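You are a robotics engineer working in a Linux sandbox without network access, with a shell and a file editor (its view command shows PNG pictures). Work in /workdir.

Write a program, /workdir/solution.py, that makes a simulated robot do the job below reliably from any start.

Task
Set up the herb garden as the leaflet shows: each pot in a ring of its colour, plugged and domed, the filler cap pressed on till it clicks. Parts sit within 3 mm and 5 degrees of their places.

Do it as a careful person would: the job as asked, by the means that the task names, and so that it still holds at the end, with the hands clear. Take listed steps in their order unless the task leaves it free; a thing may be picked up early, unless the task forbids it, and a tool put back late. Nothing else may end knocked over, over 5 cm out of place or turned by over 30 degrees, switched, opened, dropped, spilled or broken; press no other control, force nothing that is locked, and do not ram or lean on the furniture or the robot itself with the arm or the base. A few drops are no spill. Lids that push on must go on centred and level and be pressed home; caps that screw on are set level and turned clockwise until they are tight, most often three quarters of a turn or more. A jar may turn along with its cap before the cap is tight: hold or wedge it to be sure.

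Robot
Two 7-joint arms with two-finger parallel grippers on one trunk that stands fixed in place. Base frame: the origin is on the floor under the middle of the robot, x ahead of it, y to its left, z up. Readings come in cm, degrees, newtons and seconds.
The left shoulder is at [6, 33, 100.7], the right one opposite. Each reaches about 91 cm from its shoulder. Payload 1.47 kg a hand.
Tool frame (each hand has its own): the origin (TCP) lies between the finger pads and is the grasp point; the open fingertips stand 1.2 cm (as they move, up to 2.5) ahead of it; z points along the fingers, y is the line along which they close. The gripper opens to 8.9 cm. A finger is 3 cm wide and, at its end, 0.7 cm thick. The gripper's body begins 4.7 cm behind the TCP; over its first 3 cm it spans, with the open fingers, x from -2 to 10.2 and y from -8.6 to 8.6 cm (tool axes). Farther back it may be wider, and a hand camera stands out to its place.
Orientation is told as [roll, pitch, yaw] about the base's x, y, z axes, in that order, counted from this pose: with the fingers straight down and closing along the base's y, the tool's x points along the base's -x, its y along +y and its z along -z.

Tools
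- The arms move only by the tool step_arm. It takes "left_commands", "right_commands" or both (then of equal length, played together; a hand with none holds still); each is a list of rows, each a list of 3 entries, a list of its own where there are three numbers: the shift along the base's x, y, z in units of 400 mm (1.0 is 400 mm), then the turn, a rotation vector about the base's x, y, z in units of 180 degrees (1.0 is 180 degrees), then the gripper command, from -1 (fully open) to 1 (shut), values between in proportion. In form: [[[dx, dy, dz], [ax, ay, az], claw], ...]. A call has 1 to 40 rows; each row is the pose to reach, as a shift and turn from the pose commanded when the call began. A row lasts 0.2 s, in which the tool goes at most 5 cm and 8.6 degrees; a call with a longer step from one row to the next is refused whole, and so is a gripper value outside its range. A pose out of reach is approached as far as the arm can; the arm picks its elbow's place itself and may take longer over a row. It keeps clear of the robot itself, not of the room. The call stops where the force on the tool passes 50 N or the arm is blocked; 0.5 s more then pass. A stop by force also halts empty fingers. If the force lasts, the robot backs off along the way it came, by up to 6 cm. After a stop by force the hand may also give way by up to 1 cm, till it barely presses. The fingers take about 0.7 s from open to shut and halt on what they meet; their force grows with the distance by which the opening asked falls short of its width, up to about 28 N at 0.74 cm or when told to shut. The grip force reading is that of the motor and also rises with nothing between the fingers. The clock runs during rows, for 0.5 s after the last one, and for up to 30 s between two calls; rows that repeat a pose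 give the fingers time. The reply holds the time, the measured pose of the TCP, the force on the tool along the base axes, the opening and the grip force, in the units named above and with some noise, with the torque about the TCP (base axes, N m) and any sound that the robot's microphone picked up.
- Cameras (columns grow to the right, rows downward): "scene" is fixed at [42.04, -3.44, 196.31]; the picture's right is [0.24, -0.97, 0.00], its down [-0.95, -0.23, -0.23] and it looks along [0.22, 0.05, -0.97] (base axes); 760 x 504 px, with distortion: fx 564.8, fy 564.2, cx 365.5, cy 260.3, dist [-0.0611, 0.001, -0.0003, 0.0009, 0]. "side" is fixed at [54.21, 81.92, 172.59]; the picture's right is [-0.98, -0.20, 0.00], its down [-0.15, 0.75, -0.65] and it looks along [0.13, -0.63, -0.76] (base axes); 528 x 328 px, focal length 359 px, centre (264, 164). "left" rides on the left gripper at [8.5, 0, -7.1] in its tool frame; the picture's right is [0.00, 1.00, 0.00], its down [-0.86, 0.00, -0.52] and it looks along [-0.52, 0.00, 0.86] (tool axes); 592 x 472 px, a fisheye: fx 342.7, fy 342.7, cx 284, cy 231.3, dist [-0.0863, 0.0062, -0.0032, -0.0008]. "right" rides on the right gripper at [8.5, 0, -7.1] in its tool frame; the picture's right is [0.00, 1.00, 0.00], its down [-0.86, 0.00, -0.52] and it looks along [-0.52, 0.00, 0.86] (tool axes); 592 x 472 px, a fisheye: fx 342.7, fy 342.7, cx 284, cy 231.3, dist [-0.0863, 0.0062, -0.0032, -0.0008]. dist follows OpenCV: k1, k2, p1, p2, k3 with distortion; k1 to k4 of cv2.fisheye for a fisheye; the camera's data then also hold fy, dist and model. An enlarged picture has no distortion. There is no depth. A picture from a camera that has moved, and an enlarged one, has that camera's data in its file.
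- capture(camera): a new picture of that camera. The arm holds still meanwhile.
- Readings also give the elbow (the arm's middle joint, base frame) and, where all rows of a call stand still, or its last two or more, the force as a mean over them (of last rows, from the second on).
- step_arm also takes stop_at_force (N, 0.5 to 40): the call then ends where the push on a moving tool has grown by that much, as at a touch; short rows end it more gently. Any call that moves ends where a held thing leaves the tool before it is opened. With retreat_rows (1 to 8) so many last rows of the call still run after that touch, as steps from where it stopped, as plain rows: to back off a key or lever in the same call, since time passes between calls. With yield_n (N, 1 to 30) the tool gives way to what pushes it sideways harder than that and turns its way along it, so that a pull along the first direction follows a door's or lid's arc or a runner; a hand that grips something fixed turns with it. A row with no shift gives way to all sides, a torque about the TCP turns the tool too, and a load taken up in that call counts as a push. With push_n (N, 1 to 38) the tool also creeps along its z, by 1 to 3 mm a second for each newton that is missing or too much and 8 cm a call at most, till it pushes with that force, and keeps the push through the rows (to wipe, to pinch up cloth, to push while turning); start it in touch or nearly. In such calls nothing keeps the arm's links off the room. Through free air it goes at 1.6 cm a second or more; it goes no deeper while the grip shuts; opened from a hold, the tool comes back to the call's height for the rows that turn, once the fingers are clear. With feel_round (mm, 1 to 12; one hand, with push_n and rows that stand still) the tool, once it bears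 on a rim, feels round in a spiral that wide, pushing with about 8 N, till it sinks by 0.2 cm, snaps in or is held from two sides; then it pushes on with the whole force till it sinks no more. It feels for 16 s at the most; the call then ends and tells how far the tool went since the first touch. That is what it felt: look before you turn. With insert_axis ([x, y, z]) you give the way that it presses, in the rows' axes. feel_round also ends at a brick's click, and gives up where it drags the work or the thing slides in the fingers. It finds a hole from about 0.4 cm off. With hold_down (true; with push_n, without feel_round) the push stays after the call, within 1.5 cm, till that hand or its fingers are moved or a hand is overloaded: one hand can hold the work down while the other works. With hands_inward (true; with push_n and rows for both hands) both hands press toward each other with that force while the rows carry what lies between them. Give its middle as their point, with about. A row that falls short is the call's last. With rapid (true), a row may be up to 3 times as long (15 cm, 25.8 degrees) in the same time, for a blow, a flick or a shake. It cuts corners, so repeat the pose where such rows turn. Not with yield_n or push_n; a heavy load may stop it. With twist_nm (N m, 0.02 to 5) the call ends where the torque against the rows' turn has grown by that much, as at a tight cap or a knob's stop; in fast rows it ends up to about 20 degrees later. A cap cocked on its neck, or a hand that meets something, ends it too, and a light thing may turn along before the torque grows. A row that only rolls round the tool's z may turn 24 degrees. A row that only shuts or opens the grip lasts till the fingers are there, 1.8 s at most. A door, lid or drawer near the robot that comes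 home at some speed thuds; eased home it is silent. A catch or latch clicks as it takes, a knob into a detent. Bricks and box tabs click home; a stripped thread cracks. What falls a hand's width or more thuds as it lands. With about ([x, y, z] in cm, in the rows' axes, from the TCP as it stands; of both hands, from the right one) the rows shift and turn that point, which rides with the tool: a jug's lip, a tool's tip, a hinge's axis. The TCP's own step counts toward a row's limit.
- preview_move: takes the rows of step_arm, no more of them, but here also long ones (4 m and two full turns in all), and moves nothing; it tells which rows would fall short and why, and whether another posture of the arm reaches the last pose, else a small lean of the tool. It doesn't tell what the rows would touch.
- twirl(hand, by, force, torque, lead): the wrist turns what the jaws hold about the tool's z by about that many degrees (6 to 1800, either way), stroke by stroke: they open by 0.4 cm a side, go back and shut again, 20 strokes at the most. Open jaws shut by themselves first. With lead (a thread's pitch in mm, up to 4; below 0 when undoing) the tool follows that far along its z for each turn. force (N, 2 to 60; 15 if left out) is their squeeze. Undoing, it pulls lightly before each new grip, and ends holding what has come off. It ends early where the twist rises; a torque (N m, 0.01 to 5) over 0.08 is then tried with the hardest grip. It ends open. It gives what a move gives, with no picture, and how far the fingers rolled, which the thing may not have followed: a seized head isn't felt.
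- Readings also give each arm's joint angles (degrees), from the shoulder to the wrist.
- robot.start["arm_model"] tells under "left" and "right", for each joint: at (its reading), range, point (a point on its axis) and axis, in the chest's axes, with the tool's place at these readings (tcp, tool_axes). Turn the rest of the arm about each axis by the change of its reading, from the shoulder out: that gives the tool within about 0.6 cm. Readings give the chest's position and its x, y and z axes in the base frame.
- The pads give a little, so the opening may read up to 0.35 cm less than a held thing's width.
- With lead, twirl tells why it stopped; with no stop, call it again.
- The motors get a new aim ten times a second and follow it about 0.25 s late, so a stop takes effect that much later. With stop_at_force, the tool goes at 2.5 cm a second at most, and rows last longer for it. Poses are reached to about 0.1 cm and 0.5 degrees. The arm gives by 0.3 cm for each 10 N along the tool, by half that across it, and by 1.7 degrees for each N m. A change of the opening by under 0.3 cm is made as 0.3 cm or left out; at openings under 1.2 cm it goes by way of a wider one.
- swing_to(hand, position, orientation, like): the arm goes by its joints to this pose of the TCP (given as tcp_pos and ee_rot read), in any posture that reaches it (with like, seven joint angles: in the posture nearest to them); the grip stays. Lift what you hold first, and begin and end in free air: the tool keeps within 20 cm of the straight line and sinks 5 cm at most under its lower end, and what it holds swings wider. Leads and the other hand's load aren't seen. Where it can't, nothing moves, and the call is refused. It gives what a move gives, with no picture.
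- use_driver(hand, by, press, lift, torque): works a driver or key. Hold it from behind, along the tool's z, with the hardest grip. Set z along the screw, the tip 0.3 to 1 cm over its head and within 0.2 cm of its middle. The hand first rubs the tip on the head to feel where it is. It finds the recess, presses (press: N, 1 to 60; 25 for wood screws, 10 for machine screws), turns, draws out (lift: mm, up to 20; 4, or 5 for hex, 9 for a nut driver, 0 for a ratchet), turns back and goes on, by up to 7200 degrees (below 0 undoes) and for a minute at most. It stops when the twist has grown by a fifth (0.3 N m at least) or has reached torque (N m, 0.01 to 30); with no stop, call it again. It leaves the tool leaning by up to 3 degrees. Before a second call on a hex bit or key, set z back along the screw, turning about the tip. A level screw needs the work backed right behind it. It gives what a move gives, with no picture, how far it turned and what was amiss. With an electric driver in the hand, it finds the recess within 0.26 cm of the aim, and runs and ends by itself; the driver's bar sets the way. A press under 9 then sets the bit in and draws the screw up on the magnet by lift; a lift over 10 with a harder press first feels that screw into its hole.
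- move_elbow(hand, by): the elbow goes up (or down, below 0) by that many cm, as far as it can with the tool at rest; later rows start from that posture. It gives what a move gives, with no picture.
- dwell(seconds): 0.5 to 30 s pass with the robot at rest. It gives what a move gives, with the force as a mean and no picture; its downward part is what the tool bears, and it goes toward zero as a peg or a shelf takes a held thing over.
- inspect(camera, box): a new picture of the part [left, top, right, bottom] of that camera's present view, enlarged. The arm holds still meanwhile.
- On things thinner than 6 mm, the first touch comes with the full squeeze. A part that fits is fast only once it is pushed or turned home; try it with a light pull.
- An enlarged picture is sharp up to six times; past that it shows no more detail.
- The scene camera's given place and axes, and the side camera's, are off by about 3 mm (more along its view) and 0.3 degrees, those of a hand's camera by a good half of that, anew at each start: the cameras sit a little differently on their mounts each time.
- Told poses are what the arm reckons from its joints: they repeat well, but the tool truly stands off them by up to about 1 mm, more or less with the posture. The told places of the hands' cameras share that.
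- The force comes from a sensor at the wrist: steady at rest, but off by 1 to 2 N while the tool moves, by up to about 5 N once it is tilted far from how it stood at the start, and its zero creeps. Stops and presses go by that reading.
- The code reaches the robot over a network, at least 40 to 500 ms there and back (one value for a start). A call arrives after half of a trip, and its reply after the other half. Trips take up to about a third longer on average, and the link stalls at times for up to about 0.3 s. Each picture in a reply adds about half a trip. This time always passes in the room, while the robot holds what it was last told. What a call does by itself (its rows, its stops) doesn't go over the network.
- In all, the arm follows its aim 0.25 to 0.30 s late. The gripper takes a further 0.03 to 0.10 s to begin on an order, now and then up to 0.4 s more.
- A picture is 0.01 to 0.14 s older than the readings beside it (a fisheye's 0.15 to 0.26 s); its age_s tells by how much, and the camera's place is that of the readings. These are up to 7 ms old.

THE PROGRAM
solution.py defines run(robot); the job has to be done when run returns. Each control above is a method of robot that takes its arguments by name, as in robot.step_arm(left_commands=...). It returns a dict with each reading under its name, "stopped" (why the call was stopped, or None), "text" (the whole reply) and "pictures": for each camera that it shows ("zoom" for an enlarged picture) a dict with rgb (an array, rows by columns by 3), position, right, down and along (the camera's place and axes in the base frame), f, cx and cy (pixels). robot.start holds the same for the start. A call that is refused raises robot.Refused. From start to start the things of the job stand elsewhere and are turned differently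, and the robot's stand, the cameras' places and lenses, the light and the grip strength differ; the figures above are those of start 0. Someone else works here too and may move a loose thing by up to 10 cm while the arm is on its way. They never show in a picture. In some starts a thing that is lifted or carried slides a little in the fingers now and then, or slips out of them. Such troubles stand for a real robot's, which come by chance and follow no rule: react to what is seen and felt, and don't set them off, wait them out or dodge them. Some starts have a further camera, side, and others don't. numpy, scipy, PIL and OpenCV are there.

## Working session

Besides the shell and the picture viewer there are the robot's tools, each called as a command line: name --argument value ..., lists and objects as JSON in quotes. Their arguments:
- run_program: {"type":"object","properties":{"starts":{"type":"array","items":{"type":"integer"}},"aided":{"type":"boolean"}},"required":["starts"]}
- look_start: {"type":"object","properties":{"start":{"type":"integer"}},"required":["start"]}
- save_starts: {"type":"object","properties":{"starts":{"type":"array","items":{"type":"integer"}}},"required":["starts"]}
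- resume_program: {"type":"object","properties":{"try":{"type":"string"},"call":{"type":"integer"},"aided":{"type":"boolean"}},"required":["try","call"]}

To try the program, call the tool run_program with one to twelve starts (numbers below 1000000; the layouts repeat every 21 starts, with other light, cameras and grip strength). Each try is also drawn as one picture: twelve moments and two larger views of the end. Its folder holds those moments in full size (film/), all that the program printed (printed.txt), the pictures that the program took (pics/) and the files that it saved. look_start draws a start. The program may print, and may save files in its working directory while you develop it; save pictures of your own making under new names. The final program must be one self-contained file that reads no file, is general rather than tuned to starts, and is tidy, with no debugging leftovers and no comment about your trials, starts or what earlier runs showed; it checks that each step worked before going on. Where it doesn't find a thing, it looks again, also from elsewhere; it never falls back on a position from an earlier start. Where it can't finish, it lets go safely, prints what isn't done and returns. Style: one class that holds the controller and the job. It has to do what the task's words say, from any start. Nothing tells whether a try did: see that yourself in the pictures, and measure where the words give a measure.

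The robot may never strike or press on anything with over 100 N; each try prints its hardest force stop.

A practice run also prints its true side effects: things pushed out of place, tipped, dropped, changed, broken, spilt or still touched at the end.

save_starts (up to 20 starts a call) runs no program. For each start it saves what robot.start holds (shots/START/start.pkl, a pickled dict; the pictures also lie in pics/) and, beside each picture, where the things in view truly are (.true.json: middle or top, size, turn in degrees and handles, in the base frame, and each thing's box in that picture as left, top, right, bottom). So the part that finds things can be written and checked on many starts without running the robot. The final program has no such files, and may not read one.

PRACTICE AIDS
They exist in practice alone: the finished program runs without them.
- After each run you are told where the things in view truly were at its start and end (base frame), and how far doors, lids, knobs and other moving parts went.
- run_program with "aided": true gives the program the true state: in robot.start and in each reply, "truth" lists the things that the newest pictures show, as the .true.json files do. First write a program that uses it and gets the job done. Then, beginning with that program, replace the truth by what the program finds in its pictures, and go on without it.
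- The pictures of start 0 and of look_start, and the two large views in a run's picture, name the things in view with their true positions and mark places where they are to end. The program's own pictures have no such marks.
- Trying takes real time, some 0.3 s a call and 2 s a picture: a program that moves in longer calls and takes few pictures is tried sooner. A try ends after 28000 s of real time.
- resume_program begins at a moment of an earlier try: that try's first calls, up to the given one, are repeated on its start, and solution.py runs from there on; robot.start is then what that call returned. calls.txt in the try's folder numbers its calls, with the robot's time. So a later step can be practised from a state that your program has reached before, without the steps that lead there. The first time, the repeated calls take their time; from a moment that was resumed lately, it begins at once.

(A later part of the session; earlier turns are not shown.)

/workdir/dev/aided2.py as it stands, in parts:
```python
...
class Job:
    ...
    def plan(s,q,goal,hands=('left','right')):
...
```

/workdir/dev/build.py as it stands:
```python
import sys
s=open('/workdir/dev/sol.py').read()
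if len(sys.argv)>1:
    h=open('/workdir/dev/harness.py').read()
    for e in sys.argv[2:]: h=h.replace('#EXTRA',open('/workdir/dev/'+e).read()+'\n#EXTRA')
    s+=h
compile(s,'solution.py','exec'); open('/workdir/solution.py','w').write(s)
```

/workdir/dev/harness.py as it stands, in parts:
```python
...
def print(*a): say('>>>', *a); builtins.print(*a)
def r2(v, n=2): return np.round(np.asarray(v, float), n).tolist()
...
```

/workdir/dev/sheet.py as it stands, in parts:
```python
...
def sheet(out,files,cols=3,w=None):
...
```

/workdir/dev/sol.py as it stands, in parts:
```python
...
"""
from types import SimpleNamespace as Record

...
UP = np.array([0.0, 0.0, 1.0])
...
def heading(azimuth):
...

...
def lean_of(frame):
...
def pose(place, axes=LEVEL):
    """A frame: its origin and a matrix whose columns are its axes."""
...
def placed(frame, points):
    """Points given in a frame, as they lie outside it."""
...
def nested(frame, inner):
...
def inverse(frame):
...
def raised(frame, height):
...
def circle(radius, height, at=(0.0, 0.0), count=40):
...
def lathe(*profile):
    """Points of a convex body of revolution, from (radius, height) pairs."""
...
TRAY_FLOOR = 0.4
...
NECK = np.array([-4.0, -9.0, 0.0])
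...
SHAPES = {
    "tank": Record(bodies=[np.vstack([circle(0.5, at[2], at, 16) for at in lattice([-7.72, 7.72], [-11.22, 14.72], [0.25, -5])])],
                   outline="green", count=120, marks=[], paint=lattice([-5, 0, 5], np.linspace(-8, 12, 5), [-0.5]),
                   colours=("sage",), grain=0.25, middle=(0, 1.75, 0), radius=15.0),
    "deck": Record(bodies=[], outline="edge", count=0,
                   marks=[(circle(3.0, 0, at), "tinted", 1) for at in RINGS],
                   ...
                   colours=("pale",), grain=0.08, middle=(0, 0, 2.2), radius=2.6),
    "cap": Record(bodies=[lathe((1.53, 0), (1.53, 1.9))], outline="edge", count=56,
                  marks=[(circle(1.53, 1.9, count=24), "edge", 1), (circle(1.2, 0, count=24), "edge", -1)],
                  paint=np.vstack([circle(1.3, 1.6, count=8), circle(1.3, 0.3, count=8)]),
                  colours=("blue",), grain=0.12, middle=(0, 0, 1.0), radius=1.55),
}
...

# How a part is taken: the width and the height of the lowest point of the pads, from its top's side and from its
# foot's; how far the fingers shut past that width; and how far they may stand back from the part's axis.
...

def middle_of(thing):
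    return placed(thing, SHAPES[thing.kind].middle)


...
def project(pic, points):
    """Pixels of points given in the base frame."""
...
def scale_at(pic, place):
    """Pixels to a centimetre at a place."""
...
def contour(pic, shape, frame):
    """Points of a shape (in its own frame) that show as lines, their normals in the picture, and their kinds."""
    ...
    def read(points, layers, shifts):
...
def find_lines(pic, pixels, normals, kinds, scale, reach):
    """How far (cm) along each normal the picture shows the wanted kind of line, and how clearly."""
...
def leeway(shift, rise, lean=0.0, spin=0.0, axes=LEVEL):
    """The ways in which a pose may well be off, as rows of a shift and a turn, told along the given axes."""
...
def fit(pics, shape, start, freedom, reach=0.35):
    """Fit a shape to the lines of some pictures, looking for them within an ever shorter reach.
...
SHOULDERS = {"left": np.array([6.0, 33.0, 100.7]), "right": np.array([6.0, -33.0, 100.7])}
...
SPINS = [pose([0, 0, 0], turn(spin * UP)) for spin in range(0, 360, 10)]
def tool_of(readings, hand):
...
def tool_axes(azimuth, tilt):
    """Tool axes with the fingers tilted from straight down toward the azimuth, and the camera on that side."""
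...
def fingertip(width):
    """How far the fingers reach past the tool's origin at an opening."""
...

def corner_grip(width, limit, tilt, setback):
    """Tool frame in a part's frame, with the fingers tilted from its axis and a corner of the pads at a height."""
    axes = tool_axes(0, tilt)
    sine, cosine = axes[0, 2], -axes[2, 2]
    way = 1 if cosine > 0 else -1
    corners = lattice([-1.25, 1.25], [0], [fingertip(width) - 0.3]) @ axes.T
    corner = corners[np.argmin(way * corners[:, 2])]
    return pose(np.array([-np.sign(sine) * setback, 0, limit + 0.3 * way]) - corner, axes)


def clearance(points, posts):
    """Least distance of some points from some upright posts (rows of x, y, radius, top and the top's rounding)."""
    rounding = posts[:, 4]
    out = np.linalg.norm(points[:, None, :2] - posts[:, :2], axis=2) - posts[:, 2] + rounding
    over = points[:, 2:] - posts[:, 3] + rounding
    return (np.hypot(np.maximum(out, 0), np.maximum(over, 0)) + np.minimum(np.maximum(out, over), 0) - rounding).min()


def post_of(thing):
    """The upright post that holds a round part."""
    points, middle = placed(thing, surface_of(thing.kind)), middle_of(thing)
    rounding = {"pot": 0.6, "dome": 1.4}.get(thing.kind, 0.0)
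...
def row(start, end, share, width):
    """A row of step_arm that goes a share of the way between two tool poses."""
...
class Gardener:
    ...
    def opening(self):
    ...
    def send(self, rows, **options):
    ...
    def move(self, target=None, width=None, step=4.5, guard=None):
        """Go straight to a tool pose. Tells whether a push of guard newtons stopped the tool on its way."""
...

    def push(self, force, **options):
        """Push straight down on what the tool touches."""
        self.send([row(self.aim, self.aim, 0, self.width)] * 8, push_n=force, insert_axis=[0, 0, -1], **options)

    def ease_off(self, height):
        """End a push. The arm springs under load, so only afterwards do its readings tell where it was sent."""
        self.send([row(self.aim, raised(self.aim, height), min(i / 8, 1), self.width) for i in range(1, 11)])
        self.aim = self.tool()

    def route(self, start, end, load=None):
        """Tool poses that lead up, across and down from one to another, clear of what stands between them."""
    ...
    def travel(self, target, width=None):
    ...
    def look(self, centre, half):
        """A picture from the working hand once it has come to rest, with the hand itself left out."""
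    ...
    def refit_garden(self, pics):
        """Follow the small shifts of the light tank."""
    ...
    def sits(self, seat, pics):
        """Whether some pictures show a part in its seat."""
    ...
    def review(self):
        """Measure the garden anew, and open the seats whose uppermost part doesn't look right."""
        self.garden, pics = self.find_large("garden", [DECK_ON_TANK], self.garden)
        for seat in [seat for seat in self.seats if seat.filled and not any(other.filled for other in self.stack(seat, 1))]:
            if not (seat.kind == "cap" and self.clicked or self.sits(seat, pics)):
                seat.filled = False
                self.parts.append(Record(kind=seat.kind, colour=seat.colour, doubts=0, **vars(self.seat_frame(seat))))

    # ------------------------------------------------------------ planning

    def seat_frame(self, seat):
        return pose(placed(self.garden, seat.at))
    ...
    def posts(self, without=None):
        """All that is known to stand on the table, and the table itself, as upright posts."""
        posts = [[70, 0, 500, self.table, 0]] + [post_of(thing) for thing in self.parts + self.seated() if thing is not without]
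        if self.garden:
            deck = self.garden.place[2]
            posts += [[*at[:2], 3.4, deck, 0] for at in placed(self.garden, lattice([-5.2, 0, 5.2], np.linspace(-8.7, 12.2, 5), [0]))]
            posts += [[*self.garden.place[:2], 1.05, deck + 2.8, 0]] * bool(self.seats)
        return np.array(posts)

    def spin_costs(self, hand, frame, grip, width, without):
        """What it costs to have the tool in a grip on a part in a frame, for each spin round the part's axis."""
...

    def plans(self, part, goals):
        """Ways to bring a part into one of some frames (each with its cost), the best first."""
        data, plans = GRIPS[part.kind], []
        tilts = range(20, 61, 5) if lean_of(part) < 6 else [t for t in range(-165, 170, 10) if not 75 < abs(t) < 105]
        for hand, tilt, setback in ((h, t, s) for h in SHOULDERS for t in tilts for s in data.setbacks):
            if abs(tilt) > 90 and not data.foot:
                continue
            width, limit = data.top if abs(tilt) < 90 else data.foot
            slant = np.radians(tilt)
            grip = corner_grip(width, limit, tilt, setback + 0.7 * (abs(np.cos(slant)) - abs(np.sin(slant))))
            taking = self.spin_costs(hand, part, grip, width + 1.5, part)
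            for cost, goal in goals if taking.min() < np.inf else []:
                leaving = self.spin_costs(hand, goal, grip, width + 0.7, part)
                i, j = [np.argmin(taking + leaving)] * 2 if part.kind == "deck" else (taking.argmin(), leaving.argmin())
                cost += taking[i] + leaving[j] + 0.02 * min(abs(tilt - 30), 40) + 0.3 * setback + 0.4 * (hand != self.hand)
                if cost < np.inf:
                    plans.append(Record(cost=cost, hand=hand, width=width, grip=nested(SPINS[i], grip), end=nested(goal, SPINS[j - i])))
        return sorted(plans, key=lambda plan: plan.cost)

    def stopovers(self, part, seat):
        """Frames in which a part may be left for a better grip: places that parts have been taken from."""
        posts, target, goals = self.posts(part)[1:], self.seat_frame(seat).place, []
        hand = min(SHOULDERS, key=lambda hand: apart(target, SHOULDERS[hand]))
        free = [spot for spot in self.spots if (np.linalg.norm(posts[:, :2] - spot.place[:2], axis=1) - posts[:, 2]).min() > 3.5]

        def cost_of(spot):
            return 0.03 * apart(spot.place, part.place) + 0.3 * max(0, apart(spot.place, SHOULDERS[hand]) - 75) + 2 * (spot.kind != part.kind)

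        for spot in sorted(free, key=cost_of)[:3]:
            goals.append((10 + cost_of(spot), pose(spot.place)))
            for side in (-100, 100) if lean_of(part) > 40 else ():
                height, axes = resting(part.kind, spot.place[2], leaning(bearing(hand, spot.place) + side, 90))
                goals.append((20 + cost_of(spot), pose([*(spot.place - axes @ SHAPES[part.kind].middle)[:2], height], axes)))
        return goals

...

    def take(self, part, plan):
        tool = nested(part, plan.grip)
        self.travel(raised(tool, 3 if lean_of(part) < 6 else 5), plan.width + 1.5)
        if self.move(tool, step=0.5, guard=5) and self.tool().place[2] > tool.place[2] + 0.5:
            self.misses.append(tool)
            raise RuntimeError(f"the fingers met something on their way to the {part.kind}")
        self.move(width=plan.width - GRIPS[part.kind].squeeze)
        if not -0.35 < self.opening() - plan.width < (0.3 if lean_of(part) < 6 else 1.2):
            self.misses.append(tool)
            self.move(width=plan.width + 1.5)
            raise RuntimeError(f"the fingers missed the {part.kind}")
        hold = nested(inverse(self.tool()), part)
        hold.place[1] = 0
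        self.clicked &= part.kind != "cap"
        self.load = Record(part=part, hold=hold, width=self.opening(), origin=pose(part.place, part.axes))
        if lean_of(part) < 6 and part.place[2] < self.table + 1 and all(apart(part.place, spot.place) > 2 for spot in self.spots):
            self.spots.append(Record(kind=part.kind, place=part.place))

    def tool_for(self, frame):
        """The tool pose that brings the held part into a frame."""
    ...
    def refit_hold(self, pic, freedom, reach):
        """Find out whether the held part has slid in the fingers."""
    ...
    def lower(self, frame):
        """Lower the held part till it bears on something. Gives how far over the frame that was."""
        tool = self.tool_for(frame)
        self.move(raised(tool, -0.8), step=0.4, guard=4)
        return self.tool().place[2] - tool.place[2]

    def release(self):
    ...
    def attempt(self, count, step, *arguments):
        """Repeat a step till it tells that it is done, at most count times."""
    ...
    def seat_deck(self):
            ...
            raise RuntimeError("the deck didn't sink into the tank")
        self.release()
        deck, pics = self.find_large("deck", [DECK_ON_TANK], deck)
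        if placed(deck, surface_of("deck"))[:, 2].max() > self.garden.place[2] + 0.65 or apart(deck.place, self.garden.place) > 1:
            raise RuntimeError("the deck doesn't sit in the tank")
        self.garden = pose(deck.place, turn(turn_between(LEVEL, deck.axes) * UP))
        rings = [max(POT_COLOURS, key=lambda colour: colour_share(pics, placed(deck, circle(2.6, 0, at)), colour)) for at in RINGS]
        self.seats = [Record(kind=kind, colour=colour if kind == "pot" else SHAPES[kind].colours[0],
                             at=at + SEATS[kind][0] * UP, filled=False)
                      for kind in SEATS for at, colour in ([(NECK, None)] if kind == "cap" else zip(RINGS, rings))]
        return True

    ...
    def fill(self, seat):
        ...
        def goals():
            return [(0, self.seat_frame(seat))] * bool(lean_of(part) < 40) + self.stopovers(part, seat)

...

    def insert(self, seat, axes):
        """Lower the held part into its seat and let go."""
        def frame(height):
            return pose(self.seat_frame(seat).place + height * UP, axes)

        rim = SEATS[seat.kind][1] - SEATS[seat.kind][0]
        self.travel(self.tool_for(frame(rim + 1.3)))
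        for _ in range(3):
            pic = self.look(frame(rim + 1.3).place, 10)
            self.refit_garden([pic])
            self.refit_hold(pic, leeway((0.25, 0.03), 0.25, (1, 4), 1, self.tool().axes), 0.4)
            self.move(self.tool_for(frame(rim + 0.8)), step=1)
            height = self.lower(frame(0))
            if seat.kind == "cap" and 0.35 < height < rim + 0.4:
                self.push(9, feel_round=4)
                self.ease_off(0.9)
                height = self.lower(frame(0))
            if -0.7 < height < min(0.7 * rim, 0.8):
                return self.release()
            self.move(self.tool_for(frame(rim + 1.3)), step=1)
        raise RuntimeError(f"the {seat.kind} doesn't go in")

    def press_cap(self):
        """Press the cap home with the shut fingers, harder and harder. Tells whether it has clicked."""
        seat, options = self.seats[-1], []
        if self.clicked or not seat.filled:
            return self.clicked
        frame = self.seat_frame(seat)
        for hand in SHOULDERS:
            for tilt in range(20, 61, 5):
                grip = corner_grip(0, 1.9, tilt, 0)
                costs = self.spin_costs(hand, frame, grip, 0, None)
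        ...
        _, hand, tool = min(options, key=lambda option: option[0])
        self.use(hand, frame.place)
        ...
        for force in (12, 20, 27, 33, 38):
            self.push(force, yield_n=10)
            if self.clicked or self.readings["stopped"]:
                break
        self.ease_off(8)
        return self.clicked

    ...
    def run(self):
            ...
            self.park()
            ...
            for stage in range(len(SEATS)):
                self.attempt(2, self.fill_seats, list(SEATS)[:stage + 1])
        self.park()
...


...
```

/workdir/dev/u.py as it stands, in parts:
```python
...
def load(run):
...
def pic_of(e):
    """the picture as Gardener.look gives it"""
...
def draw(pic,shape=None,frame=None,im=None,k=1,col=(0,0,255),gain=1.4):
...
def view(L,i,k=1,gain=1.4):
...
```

```bash
cd /workdir; for s in 5 2; do echo ---- $s; sed -n '/== survey/,$p' runs/014_start$s/log.txt | grep -v -E 'held $|held true|^  (travel|swing)|^  lower<attempt|^  lower<fill|^  fill<attempt|== lower' | cut -c1-330 | sed -E 's/ q \[[^]]*\]//' | head -75; done
```

```text
---- 5
== survey [1.3s] 
      blue cap [61.3, -38.9, 77.6] lean 0 q 0.79
  PIC 24 fill<attempt<fill_seats right
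  PIC 25 fill<attempt<fill_seats right
== identify [0.0s] cap m 0.99 n 159 [61.76, -38.42, 76.33] lean 1.5 
    fit measure<fill<attempt cap m 0.99 n 159 moved [-0.02, -0.0, 0.02] [0.0, 0.0, 0.0] 
== choose [0.1s] cap right cost 0.68 az/tilt [(-10, 20), (30, 20)] to [72.5, 2.3, 81.2] lean 0
  take<fill<attempt r [61.8, -38.44, 79.34] w 4.56 0.6 F [0.1, -0.9, -0.4] t 80.5   
  take<fill<attempt r [61.79, -38.43, 79.49] w 3.32 15.3 F [0.5, -1.9, 2.3] t 86.4   
  PIC 26 fill<attempt<fill_seats right
    fit refit_garden<fill<attempt garden m 0.88 n 102 moved [-0.11, 0.02, 0.0] [0.0, 0.0, -0.0] err [0.03, 0.15] dz 0.02 truetilt 0 dyaw 0.1
  PIC 27 fill<attempt<fill_seats right
  PIC 28 fill<attempt<fill_seats right
    fit refit_garden<fill<attempt garden m 0.90 n 126 moved [-0.02, 0.02, 0.0] [0.0, 0.0, 0.0] err [0.01, 0.17] dz 0.02 truetilt 0 dyaw 0.1
    fit refit_hold<fill<attempt cap m 0.51 n 30 moved [0.2, 0.11, -0.16] [-0.1, 0.2, -0.0] 
>>> [((0, 0), np.float64(1.07)), ((0.1, 0), np.float64(1.06)), ((-0.1, 0), np.float64(1.07)), ((0.2, 0), np.float64(1.06)), ((-0.2, 0), np.float64(1.06)), ((0, 0.1), np.float64(1.06)), ((0, -0.1), np.float64(1.01)), ((0, 0.2), np.float64(1.07)), ((0, -0.2), np.float64(0.99))]
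  PIC 29 fill<attempt<fill_seats right
    fit refit_garden<fill<attempt garden m 0.86 n 123 moved [0.03, 0.01, 0.0] [0.0, 0.0, 0.0] err [0.04, 0.17] dz 0.02 truetilt 0 dyaw 0.1
  push<fill<attempt r [72.39, 2.04, 84.62] w 3.09 16.5 F [-0.3, -0.1, 1.3] t 134.4 STOP stopped in row 8 (right hand): it sank and bears again, or is held from two  TEXT the right tool went since the first touch: [-0.05, -0.34, -0.9] stopped in row 8 (right hand): it sank and bears again, or is hel
>>> felt 1.04 [0.22, -0.17, 0.14]
  ease_off<fill<attempt r [72.43, 2.04, 85.46] w 3.09 16.7 F [0.1, 0.1, 0.0] t 137.0   
>>> eased [0.26, -0.17, 0.98]
  release<fill<attempt r [72.43, 2.04, 85.45] w 4.16 0.1 F [0.1, 0.1, 0.0] t 138.2   
  release<fill<attempt r [72.45, 2.06, 91.48] w 4.16 0.0 F [0.3, 0.2, 0.1] t 139.8   
  PIC 30 fill<attempt<fill_seats right
    fit sits<fill<attempt cap m 1.00 n 24 moved [0.06, -0.12, -0.07] [0.0, 0.0, 0.0] 
== sits [0.0s] cap True
== fill [1.8s] blue cap True

  press_cap<attempt<fill_seats r [72.79, 2.55, 85.83] w 0.0 17.7 F [0.1, 0.2, 0.7] t 146.7 STOP stopped in row 11 (right hand): the force on the tool changed by as much as  
  push<press_cap<attempt r [72.84, 2.59, 85.8] w 0.0 18.2 F [-4.0, -2.3, 12.2] t 148.9   
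  push<press_cap<attempt r [72.88, 2.61, 85.74] w 0.0 17.9 F [-6.8, -3.9, 19.4] t 151.1   
  push<press_cap<attempt r [72.78, 2.6, 85.66] w 0.0 18.0 F [-9.2, -5.0, 27.1] t 153.3  HEARD snap 
  ease_off<press_cap<attempt r [72.49, 2.43, 91.05] w 0.0 18.8 F [0.3, 0.2, -0.1] t 155.9   
  PIC 31 find_large<review<fill_seats left
  PIC 32 find_large<review<fill_seats left
== identify [0.2s] garden m 0.93 n 672 [76.27, 11.1, 81.02] lean 0.0 err [0.16, 0.05] dz 0.02 truetilt 0 dyaw 0.2
>>> The herb garden is set up.
---- 2
== survey [1.3s] 
      blue cap [56.1, -30.6, 77.5] lean 0 q 0.75
  PIC 24 fill<attempt<fill_seats left
  PIC 25 fill<attempt<fill_seats left
== identify [0.0s] cap m 0.99 n 158 [55.06, -31.77, 76.18] lean 1.7 
    fit measure<fill<attempt cap m 0.97 n 155 moved [-0.01, 0.01, 0.02] [0.0, 0.0, 0.0] 
== choose [0.2s] cap left cost 0.97 az/tilt [(-50, 30), (-20, 30)] to [72.2, 7.5, 81.1] lean 0
  take<fill<attempt l [55.0, -31.68, 79.98] w 4.55 0.1 F [0.0, 0.3, 0.1] t 100.5 STOP stopped in row 8 (left hand): the force on the tool changed by as much as w  
>>> Looking again: the fingers met something on their way to the cap.
  PIC 26 find_large<review<attempt left
  PIC 27 find_large<review<attempt left
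== identify [0.2s] garden m 0.97 n 696 [76.25, 16.45, 80.99] lean 0.0 err [-0.03, -0.0] dz -0.01 truetilt 0 dyaw -0.5
  PIC 28 overviews<survey<attempt scene
  PIC 29 overviews<survey<attempt scene
  PIC 30 overviews<survey<attempt scene
  PIC 31 overviews<survey<attempt scene
  PIC 32 overviews<survey<attempt scene
  PIC 33 overviews<survey<attempt scene
  PIC 34 overviews<survey<attempt scene
  PIC 35 overviews<survey<attempt scene
  PIC 36 overviews<survey<attempt scene
  PIC 37 overviews<survey<attempt scene
  PIC 38 overviews<survey<attempt scene
  PIC 39 overviews<survey<attempt scene
== survey [1.4s] 
      blue cap [56.1, -30.7, 77.5] lean 0 q 0.45
  PIC 40 fill<attempt<fill_seats right
  PIC 41 fill<attempt<fill_seats right
== identify [0.0s] cap m 0.98 n 157 [55.26, -31.92, 76.22] lean 0.9 
    fit measure<fill<attempt cap m 0.98 n 157 moved [-0.0, 0.0, 0.0] [0.0, 0.0, 0.0] 
== choose [0.2s] cap right cost 0.87 az/tilt [(0, 20), (30, 20)] to [72.2, 7.5, 81.1] lean 0
  take<fill<attempt r [55.3, -31.95, 79.25] w 4.52 0.1 F [-0.1, -0.2, -0.6] t 135.9   
  take<fill<attempt r [55.3, -31.95, 79.27] w 3.07 18.3 F [-0.1, -0.2, -0.4] t 137.5   
  PIC 42 fill<attempt<fill_seats right
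    fit refit_garden<fill<attempt garden m 0.78 n 90 moved [0.14, -0.07, 0.0] [0.0, 0.0, 0.1] err [0.1, -0.08] dz -0.01 truetilt 0 dyaw -0.4
  PIC 43 fill<attempt<fill_seats right
  PIC 44 fill<attempt<fill_seats right
    fit refit_garden<fill<attempt garden m 0.77 n 110 moved [-0.01, 0.02, 0.0] [0.0, 0.0, 0.1] err [0.09, -0.05] dz -0.01 truetilt 0 dyaw -0.3
    fit refit_hold<fill<attempt cap m 0.82 n 45 moved [-0.05, -0.04, -0.06] [-0.6, 1.1, -0.0] 
>>> [((0, 0), np.float64(-0.24)), ((0.1, 0), np.float64(0.36)), ((-0.1, 0), np.float64(-0.25)), ((0.2, 0), np.float64(0.43)), ((-0.2, 0), np.float64(0.4)), ((0, 0.1), np.float64(0.41)), ((0, -0.1), np.float64(0.4)), ((0, 0.2), np.float64(0.42)), ((0, -0.2), np.float64(0.41))]
  PIC 45 fill<attempt<fill_seats right
    fit refit_garden<fill<attempt garden m 0.73 n 116 moved [-0.13, -0.14, 0.0] [0.0, 0.0, -0.2] err [0.07, -0.09] dz -0.01 truetilt 0 dyaw 0.5
  push<fill<attempt r [72.24, 7.31, 83.88] w 3.04 17.3 F [3.5, -9.4, 9.8] t 208.3   TEXT the right tool went since the first touch: [-0.24, -0.21, -0.77]
>>> felt 0.39 [0.05, -0.04, -0.37]
  ease_off<fill<attempt r [71.76, 7.77, 83.88] w 3.04 16.9 F [2.0, -3.9, 1.5] t 211.0   
>>> eased [-0.47, 0.41, -0.37]
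  release<fill<attempt r [71.71, 7.81, 83.86] w 3.89 0.1 F [-0.8, 1.5, -0.5] t 212.9   
  release<fill<attempt r [71.59, 8.15, 89.81] w 3.92 0.1 F [0.2, -0.1, -0.1] t 214.8   
  PIC 46 fill<attempt<fill_seats right
    fit sits<fill<attempt cap m 0.33 n 8 moved [-0.01, 0.18, -0.03] [0.0, 0.0, 0.0] 
== sits [0.0s] cap False
== fill [0.7s] blue cap False

  PIC 47 fill<attempt<fill_seats right
  PIC 48 fill<attempt<fill_seats right
    fit refit_garden<fill<attempt garden m 0.61 n 105 moved [-0.33, 0.21, 0.0] [0.0, 0.0, -0.3] err [0.05, -0.08] dz -0.01 truetilt 0 dyaw 1.2
    fit sits<fill<attempt cap m 1.00 n 48 moved [-0.08, 0.05, -0.14] [0.0, 0.0, 0.0] 
== sits [0.0s] cap True
== fill [0.4s] blue cap True

  press_cap<attempt<fill_seats r [71.98, 8.09, 85.84] w 0.0 23.0 F [0.0, 0.0, 0.7] t 230.7 STOP stopped in row 11 (right hand): the force on the tool changed by as much as  
  push<press_cap<attempt r [72.03, 8.13, 85.81] w 0.0 21.4 F [-4.4, -3.9, 12.0] t 233.2   
  push<press_cap<attempt r [72.08, 8.17, 85.79] w 0.0 21.6 F [-7.3, -5.1, 19.9] t 235.6   
  push<press_cap<attempt r [72.16, 8.11, 85.7] w 0.0 22.1 F [-7.7, -6.2, 26.7] t 238.0  HEARD snap 
  ease_off<press_cap<attempt r [71.8, 8.09, 90.98] w 0.0 22.8 F [0.1, -0.1, -0.2] t 240.8   
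  PIC 49 find_large<review<fill_seats left
  PIC 50 find_large<review<fill_seats left
== identify [0.2s] garden m 0.98 n 705 [75.93, 16.48, 81.0] lean 0.0 err [-0.0, 0.03] dz 0.00 truetilt 0 dyaw -0.1
>>> The herb garden is set up.
```

```bash
cd /workdir; python3 - <<'EOF'
import sys; sys.path.insert(0,'/workdir/dev')
from u import *
A=load('014_start5'); B=load('014_start2'); C=load('014_start10')
sheet('v/a.png',[view(A,i) for i in (25,26,28)]+[view(B,i) for i in (25,42,44)]+[view(C,i) for i in (26,27,28)],3,500)
EOF
grep -B4 -A2 'w 3.32' runs/014_start5/log.txt | cut -c1-200 | head -12
```

```text
== choose [0.1s] cap right cost 0.68 az/tilt [(-10, 20), (30, 20)] to [72.5, 2.3, 81.2] lean 0
  travel<take<fill r [61.73, -38.46, 90.39] w 4.51 0.1 F [0.0, -0.2, -0.2] q [-5, 10, 0, 123, -4, 27, 8] t 77.1   
  travel<take<fill r [61.78, -38.44, 82.39] w 4.51 0.1 F [0.1, 0.1, -0.1] q [-4, 19, -1, 126, -5, 15, 9] t 78.3   
  take<fill<attempt r [61.8, -38.44, 79.34] w 4.56 0.6 F [0.1, -0.9, -0.4] q [-4, 23, -2, 126, -6, 11, 10] t 80.5   
  take<fill<attempt r [61.79, -38.43, 79.49] w 3.32 15.3 F [0.5, -1.9, 2.3] q [-4, 23, -2, 126, -6, 11, 10] t 86.4   
  travel<fill<attempt r [61.77, -38.46, 85.83] w 3.15 18.1 F [0.2, -0.3, -0.2] q [-4, 15, -1, 125, -4, 20, 9] t 88.1   
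        held 
```

View /workdir/v/a.png

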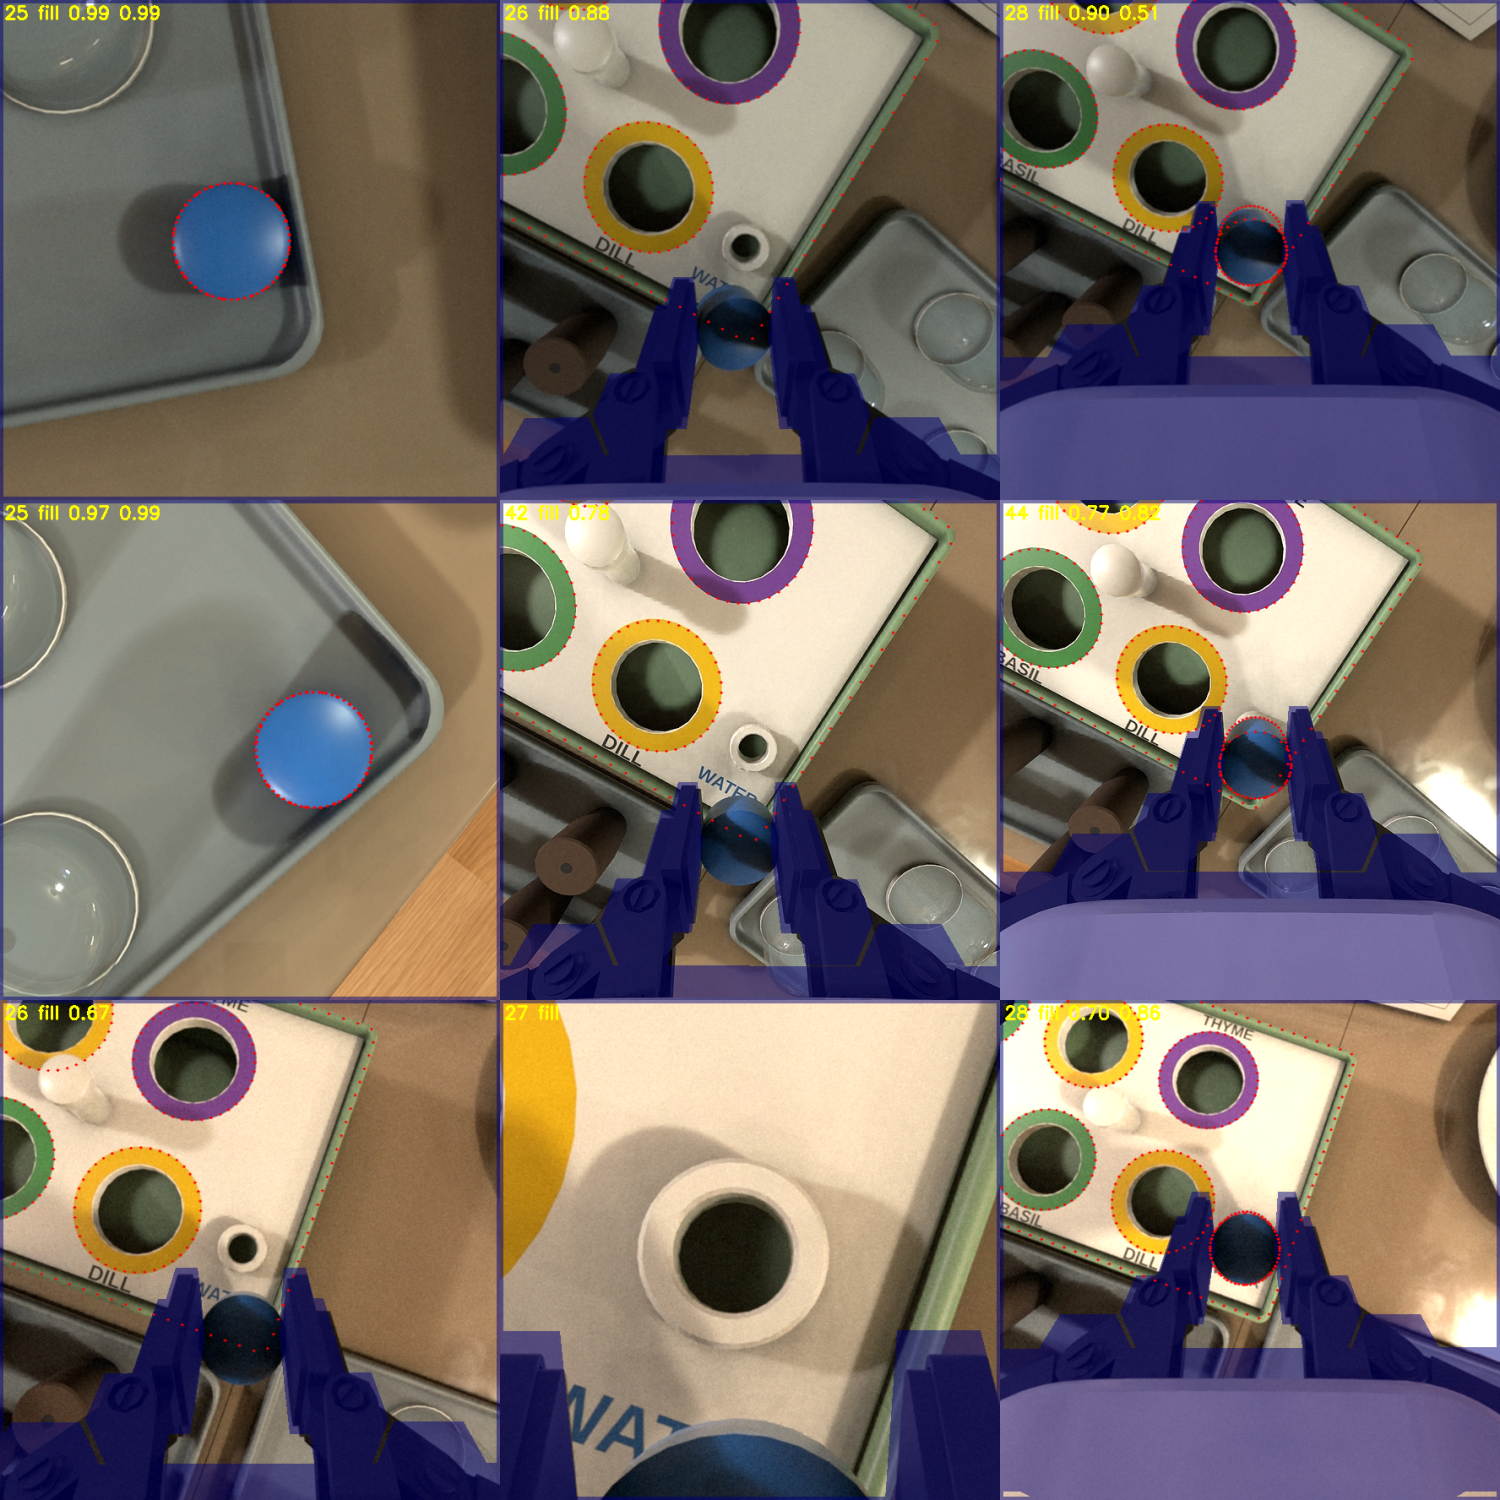

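```bash
cd /workdir
cat > dev/a5.py <<'EOF'
from u import *
D=[]
for run in ('014_start2','014_start5','014_start8','014_start10'):
    L=load(run)
    for e in L:
        for f in e['fits']:
            if f['kind']=='cap' and f['who'].startswith('measure'): D.append((run,[pic_of(L[j]) for j in f['pics']],f['out']))
for r,h in ((1.53,1.9),(1.5,1.9),(1.51,1.9),(1.5,1.8),(1.53,1.75)):
    sh=Record(**dict(vars(SHAPES['cap']),bodies=[lathe((r,0),(r,h))],marks=[(circle(r,h,count=24),'edge',1)]))
    o=[fit(p,sh,f,leeway(.3,.4),.3) for _,p,f in D]
    print(r,h,[(round(x.place[2],2),round(x.match,2)) for x in o])
for run,p,f in D:
    for q in p:
        own,n,k=contour(q,SHAPES['cap'],f); px=project(q,placed(f,own)); off,st=find_lines(q,px,n,k,scale_at(q,f.place),.12)
        print(run,'top',np.round(np.median(off[own[:,2]>1.8]),3),'foot',np.round(np.median(off[own[:,2]<.1]),3) if (own[:,2]<.1).any() else None)
EOF
cd dev; python3 a5.py
```

```text
1.53 1.9 [(np.float64(76.2), 0.97), (np.float64(76.22), 0.98), (np.float64(76.35), 0.99), (np.float64(76.26), 0.99), (np.float64(76.34), 0.99)]
1.5 1.9 [(np.float64(76.34), 0.76), (np.float64(76.36), 0.76), (np.float64(76.48), 0.79), (np.float64(76.4), 0.79), (np.float64(76.49), 0.82)]
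1.51 1.9 [(np.float64(76.3), 0.84), (np.float64(76.31), 0.87), (np.float64(76.44), 0.96), (np.float64(76.35), 0.95), (np.float64(76.44), 0.96)]
1.5 1.8 [(np.float64(76.43), 0.76), (np.float64(76.46), 0.73), (np.float64(76.57), 0.79), (np.float64(76.49), 0.79), (np.float64(76.58), 0.81)]
1.53 1.75 [(np.float64(76.34), 0.97), (np.float64(76.36), 0.98), (np.float64(76.49), 0.99), (np.float64(76.4), 0.99), (np.float64(76.49), 0.99)]
014_start2 top 0.002 foot -0.019
014_start2 top 0.015 foot 0.018
014_start2 top 0.009 foot -0.005
014_start2 top 0.014 foot 0.014
014_start5 top 0.003 foot -0.027
014_start5 top 0.011 foot None
014_start8 top 0.003 foot -0.015
014_start8 top 0.011 foot None
014_start10 top 0.002 foot -0.022
014_start10 top 0.008 foot None
```

```bash
cd /workdir; cat > dev/a6.py <<'EOF'
from u import *
import sol
SHAPES['cap'].bodies=[lathe((1.53,0),(1.53,1.8))]; SHAPES['cap'].marks=[(circle(1.53,1.8,count=24),'edge',1)]
ims=[]
for run,i in (('014_start2',42),('014_start5',26),('014_start8',26),('014_start10',26)):
    L=load(run); G=L[i+2]['fits'][0]['out']; used=[f for f in L[i+2]['fits'] if f['kind']=='cap'][0]; hold=used['out'] if used['out'].match>.5 else used['start']
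    t2=tool_of(L[i+2]['state'],L[i]['hand']); H=nested(inverse(t2),hold)
    print(run,'tool az',np.round(t2.axes[:,0],2))
    for j in (i,i+1):
        p=pic_of(L[j]); rim=circle(.69,.79,NECK); to=placed(inverse(G),p['position'])-NECK
        rim[(rim-NECK)[:,:2]@to[:2]<0,2]=-.6
        sh=Record(bodies=[],marks=[(rim,'dark',1)],middle=NECK); r=fit([p],sh,G,leeway(.2,0),.3)
        sh2=Record(bodies=[],marks=[(circle(1.1,.79,NECK),'edge',1)],middle=NECK); r2=fit([p],sh2,r,leeway(.2,0),.12)
        print('   neck by bore',np.round(r.place-G.place,2),round(r.match,2),' by outer',np.round(r2.place-G.place,2),round(r2.match,2))
        if j>i: ims.append(draw(p,sh2,r2,draw(p,sh,r),col=(0,255,0)))
    p=pic_of(L[i]); r=fit([p],SHAPES['deck'],G,leeway(.3,0,0,.4),.3); print('   rings only',np.round(placed(r,NECK)-placed(G,NECK),2),round(r.match,2))
    for j in (i,i+2):
        p=pic_of(L[j]); t=tool_of(L[j]['state'],L[j]['hand']); s=raised(nested(t,H),.2)
        r=fit([p],SHAPES['cap'],s,leeway((.25,.1),.15,0,0,t.axes),.3); print('   cap',np.round(r.place-s.place,2),round(r.match,2))
    ims.append(draw(p,SHAPES['cap'],r)[170:390,170:390])
sheet('../v/a.png',ims,4,400)
EOF
cd dev; python3 a6.py
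```

```text
014_start2 tool az [0.81 0.47 0.34]
   neck by bore [ 0.01 -0.02  0.  ] 0.74  by outer [0.03 0.01 0.  ] 0.81
   neck by bore [ 0.   -0.04  0.  ] 0.71  by outer [ 0.05 -0.01  0.  ] 0.86
   rings only [ 0.   -0.02  0.  ] 0.7
   cap [ 0.06 -0.06 -0.04] 0.94
   cap [ 0.06 -0.04 -0.06] 0.94
014_start5 tool az [0.82 0.46 0.35]
   neck by bore [ 0.03 -0.03  0.  ] 0.72  by outer [0.05 0.01 0.  ] 0.73
   neck by bore [ 0.02 -0.04  0.  ] 0.75  by outer [ 0.07 -0.01  0.  ] 0.9
   rings only [ 0.02 -0.02  0.  ] 0.95
   cap [ 0.09  0.1  -0.03] 0.59
   cap [ 0.04  0.06 -0.04] 0.57
014_start8 tool az [0.85 0.31 0.43]
   neck by bore [-0.03 -0.03  0.  ] 0.9  by outer [-0.07 -0.02  0.  ] 0.72
   neck by bore [-0.03 -0.04  0.  ] 0.85  by outer [-0.02 -0.04  0.  ] 0.84
   rings only [-0.05 -0.02  0.  ] 0.8
   cap [ 0.   -0.01 -0.06] 0.93
   cap [ 0.03 -0.   -0.04] 1.0
014_start10 tool az [0.77 0.28 0.58]
   neck by bore [-0.05 -0.02  0.  ] 0.75  by outer [-0.08 -0.03  0.  ] 0.82
   neck by bore [-0.06 -0.04  0.  ] 0.78  by outer [-0.08 -0.05  0.  ] 0.88
   rings only [-0.02  0.04  0.  ] 0.71
   cap [ 0.01 -0.02 -0.05] 0.91
   cap [ 0.02 -0.02 -0.09] 0.87
```

View /workdir/v/a.png

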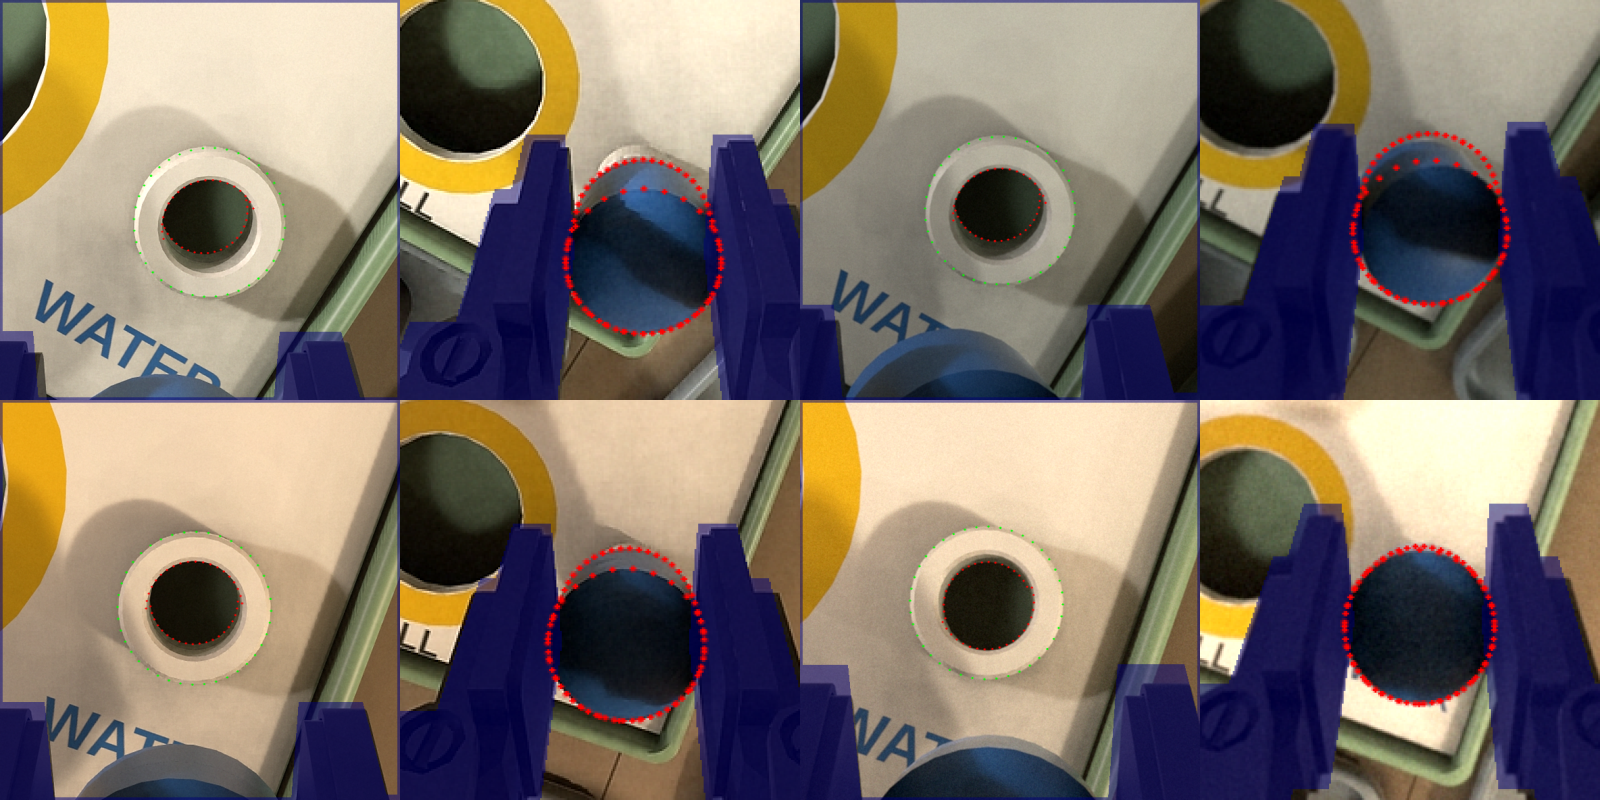

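```bash
cd /workdir; python3 - <<'EOF'
s=open('/workdir/dev/sol.py').read()
def rep(a,b,n=1):
    global s
    assert s.count(a)==n,(a,s.count(a)); s=s.replace(a,b)
rep('''lathe((1.53, 0), (1.53, 1.9))''','''lathe((1.53, 0), (1.53, 1.8))''')
rep('''circle(1.53, 1.9, count=24)''','''circle(1.53, 1.8, count=24)''')
rep('''middle=(0, 0, 1.0), radius=1.55''','''middle=(0, 0, 0.9), radius=1.55''')
a=s.index('# How a part is taken'); b=s.index('def middle_of')
s=s[:a]+'''# How an upright part is taken: its width there, the height that the pads go down to and by how much a tray's rim
# may stop them short of it, how far their corner may stand back from its axis, and the room left on the way down.
# A fallen part is taken at one of its waists (a width and a height each).
GRIPS = {
    "deck": Record(width=2.1, limit=0.7, slack=0.5, setbacks=(0.7,), room=1.5, waists=[(2.1, 1.6)]),
    "pot": Record(width=4.25, limit=3.35, slack=0.4, setbacks=(0.0,), room=1.5, waists=[(5.17, 2.95)]),
    "plug": Record(width=3.26, limit=4.1, slack=0.4, setbacks=(0.0,), room=1.5, waists=[(3.26, 3.0), (3.26, 3.8)]),
    "dome": Record(width=5.06, limit=1.45, slack=0.5, setbacks=(0.2, 0.8), room=1.5, waists=[(5.08, 1.6), (5.08, 2.5)]),
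    "cap": Record(width=3.06, limit=0.45, slack=0.85, setbacks=(0.0, 0.5), room=0.7, waists=[(3.06, 0.5), (3.06, 1.3)]),
}

# The height of a seated part's foot over the deck, how far over that lies the rim that it has to pass, the play
# that it has in that rim, and at how many places of the pattern below it is tried before looking again.
SEATS = {"pot": Record(foot=-2.8, rim=2.8, play=0.4, touches=1), "plug": Record(foot=-2.45, rim=3.95, play=0.4, touches=1),
         "dome": Record(foot=0.3, rim=1.2, play=0.25, touches=1), "cap": Record(foot=0.15, rim=0.65, play=0.1, touches=19)}
PATTERN = np.vstack([np.zeros(3), -circle(1, 0, count=6), -circle(1.9, 0, count=12)])


'''+s[b:]
a=s.index('def corner_grip'); b=s.index('def clearance')
s=s[:a]+'''def corner_grip(width, limit, tilt, setback):
    """Tool frame in a part's frame, with the fingers tilted from its axis and their lower corner at a height."""
    axes = tool_axes(0, tilt)
    return pose(np.array([-setback, 0, limit + 0.3]) - axes @ [-1.25, 0, fingertip(width) - 0.3], axes)


def grips_for(part):
    """Yields the ways to hold a part as it stands or lies: a cost, a width and the tool's frame in the part's."""
    data = GRIPS[part.kind]
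    if lean_of(part) < 6:
        for tilt, setback in product(range(20, 61, 5), data.setbacks):
            lead = 0.7 * (heading(tilt)[0] - heading(tilt)[1])
            yield 0.02 * abs(tilt - 30) + 0.3 * setback, data.width, corner_grip(data.width, data.limit, tilt, setback + lead)
    else:
        for tilt, (width, height), side in product(range(-150, 151, 10), data.waists, (-1.05, 0, 1.05)):
            axes = tool_axes(0, tilt)
            if not 70 < abs(tilt) < 110:
                yield 0.4 * abs(side), width, pose(height * UP - axes @ [side, 0, fingertip(width) - 0.45], axes)


'''+s[b:]
rep('from types import','from itertools import product\nfrom types import')
a=s.index('    def plans('); b=s.index('    def stopovers')
s=s[:a]+'''    def plans(self, part, goals):
        """Ways to bring a part into one of some frames (each with its cost), the best first."""
        plans = []
        for hand, (base, width, grip) in product(SHOULDERS, grips_for(part)):
            taking = self.spin_costs(hand, part, grip, width + GRIPS[part.kind].room, part)
            for cost, goal in goals if taking.min() < np.inf else []:
                leaving = self.spin_costs(hand, goal, grip, width + 0.7, part)
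                i, j = [np.argmin(taking + leaving)] * 2 if part.kind == "deck" else (taking.argmin(), leaving.argmin())
                cost += base + taking[i] + leaving[j] + 0.4 * (hand != self.hand)
                if cost < np.inf:
                    plans.append(Record(cost=cost, hand=hand, width=width, grip=nested(SPINS[i], grip),
                                        end=nested(goal, SPINS[j - i])))
        return sorted(plans, key=lambda plan: plan.cost)

'''+s[b:]
rep('''posts = [[70, 0, 500, self.table, 0]]''','''posts = [[70, 0, 500, self.table + TRAY_FLOOR, 0]]''')
a=s.index('    def take('); b=s.index('        hold = nested(inverse')
s=s[:a]+'''    def take(self, part, plan):
        data, tool = GRIPS[part.kind], nested(part, plan.grip)
        self.travel(raised(tool, 3 if lean_of(part) < 6 else 5), plan.width + data.room)
        if self.move(tool, step=0.5, guard=4):
            if self.tool().place[2] > tool.place[2] + data.slack:
                self.misses.append(tool)
                raise RuntimeError(f"the fingers met something on their way to the {part.kind}")
            self.move(raised(self.aim, 0.1))
        self.move(width=plan.width - (0.9 if part.kind == "deck" else 0.45))
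        if not -0.35 < self.opening() - plan.width < (0.2 if lean_of(part) < 6 else 0.5):
            self.misses.append(tool)
            self.move(width=plan.width + data.room)
            raise RuntimeError(f"the fingers missed the {part.kind}")
'''+s[b:]
rep('at=at + SEATS[kind][0] * UP','at=at + SEATS[kind].foot * UP')
rep('bool(lean_of(part) < 40) + self.stopovers','bool(lean_of(part) < 6) + self.stopovers')
rep('self.move(raised(tool, -0.8), step=0.4, guard=4)','self.move(raised(tool, -0.8), step=0.4, guard=3.5)')
a=s.index('    def insert('); b=s.index('    def press_cap')
s=s[:a]+'''    def insert(self, seat, axes):
        """Lower the held part into its seat, feeling for it where the fit is close, and let go."""
        def frame(height, aside=0):
            return pose(self.seat_frame(seat).place + aside + height * UP, axes)

        data = SEATS[seat.kind]
        self.travel(self.tool_for(frame(data.rim + 1.3)))
        for again in range(1 if seat.kind == "cap" else 3):
            pic = self.look(frame(data.rim + 1.3).place, 10)
            self.refit_garden([pic])
            self.refit_hold(pic, leeway((0.25, 0.03), 0.25, (1, 4), 1, self.tool().axes), 0.4 + 0.3 * again)
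            for aside in data.play * PATTERN[:data.touches]:
                self.move(self.tool_for(frame(data.rim + 0.6, aside)), step=1)
                height = self.lower(frame(0, aside))
                if -0.7 < height < min(0.55 * data.rim, 0.8):
                    return self.release()
                self.move(self.tool_for(frame(data.rim + (0.6 if data.touches > 1 else 1.3), aside)), step=1)
        raise RuntimeError(f"the {seat.kind} doesn't go in")

'''+s[b:]
rep('''            if not (seat.kind == "cap" and self.clicked or self.sits(seat, pics)):
                seat.filled = False
                self.parts.append(Record(kind=seat.kind, colour=seat.colour, doubts=0, **vars(self.seat_frame(seat))))
''','''            if not (seat.kind == "cap" and self.clicked or self.sits(seat, pics)):
                self.reopen(seat)

    def reopen(self, seat):
        seat.filled = False
        self.parts.append(Record(kind=seat.kind, colour=seat.colour, doubts=0, **vars(self.seat_frame(seat))))
''')
rep('''            seat.filled = False
            raise RuntimeError("the cap isn't''','''            self.reopen(seat)
            raise RuntimeError("the cap isn't''')
rep('self.attempt(2, self.fill_seats','self.attempt(3, self.fill_seats')
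rep('''    def push(self, force, **options):
        """Push straight down on what the tool touches."""
        self.send([row(self.aim, self.aim, 0, self.width)] * 8, push_n=force, insert_axis=[0, 0, -1], **options)

    def ease_off(self, height):
        """End a push. The arm springs under load, so only afterwards do its readings tell where it was sent."""
        self.send([row(self.aim, raised(self.aim, height), min(i / 8, 1), self.width) for i in range(1, 11)])
        self.aim = self.tool()

''','')
rep('''            self.push(force, yield_n=10)
''','''            self.send([row(tool, tool, 0, 0)] * 8, push_n=force, insert_axis=[0, 0, -1], yield_n=10)
''')
rep('''        self.ease_off(8)
''','''        self.send([row(tool, raised(tool, 8), min(i / 8, 1), 0) for i in range(1, 11)])
        self.aim = self.tool()
''')
open('/workdir/dev/sol.py','w').write(s)
EOF
python3 dev/build.py dev; cat > dev/r.sh <<'EOF'
#!/bin/bash
# summary of runs: r.sh 015
for d in /workdir/runs/$1_start*; do echo "--- $(basename $d) calls $(wc -l < $d/calls.txt)"; f=$d/log.txt
grep -n -E '^>>>|Traceback|Error|HEARD|REFUSED|sits.*False' $f | sed -E 's/ q \[[^]]*\]//; s/ +/ /g' | cut -c1-170
echo "lower: $(grep 'lower \[' $f | awk '{printf "%s ", $5}')"
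done
EOF
chmod +x dev/r.sh
```

```text
(no output)
```

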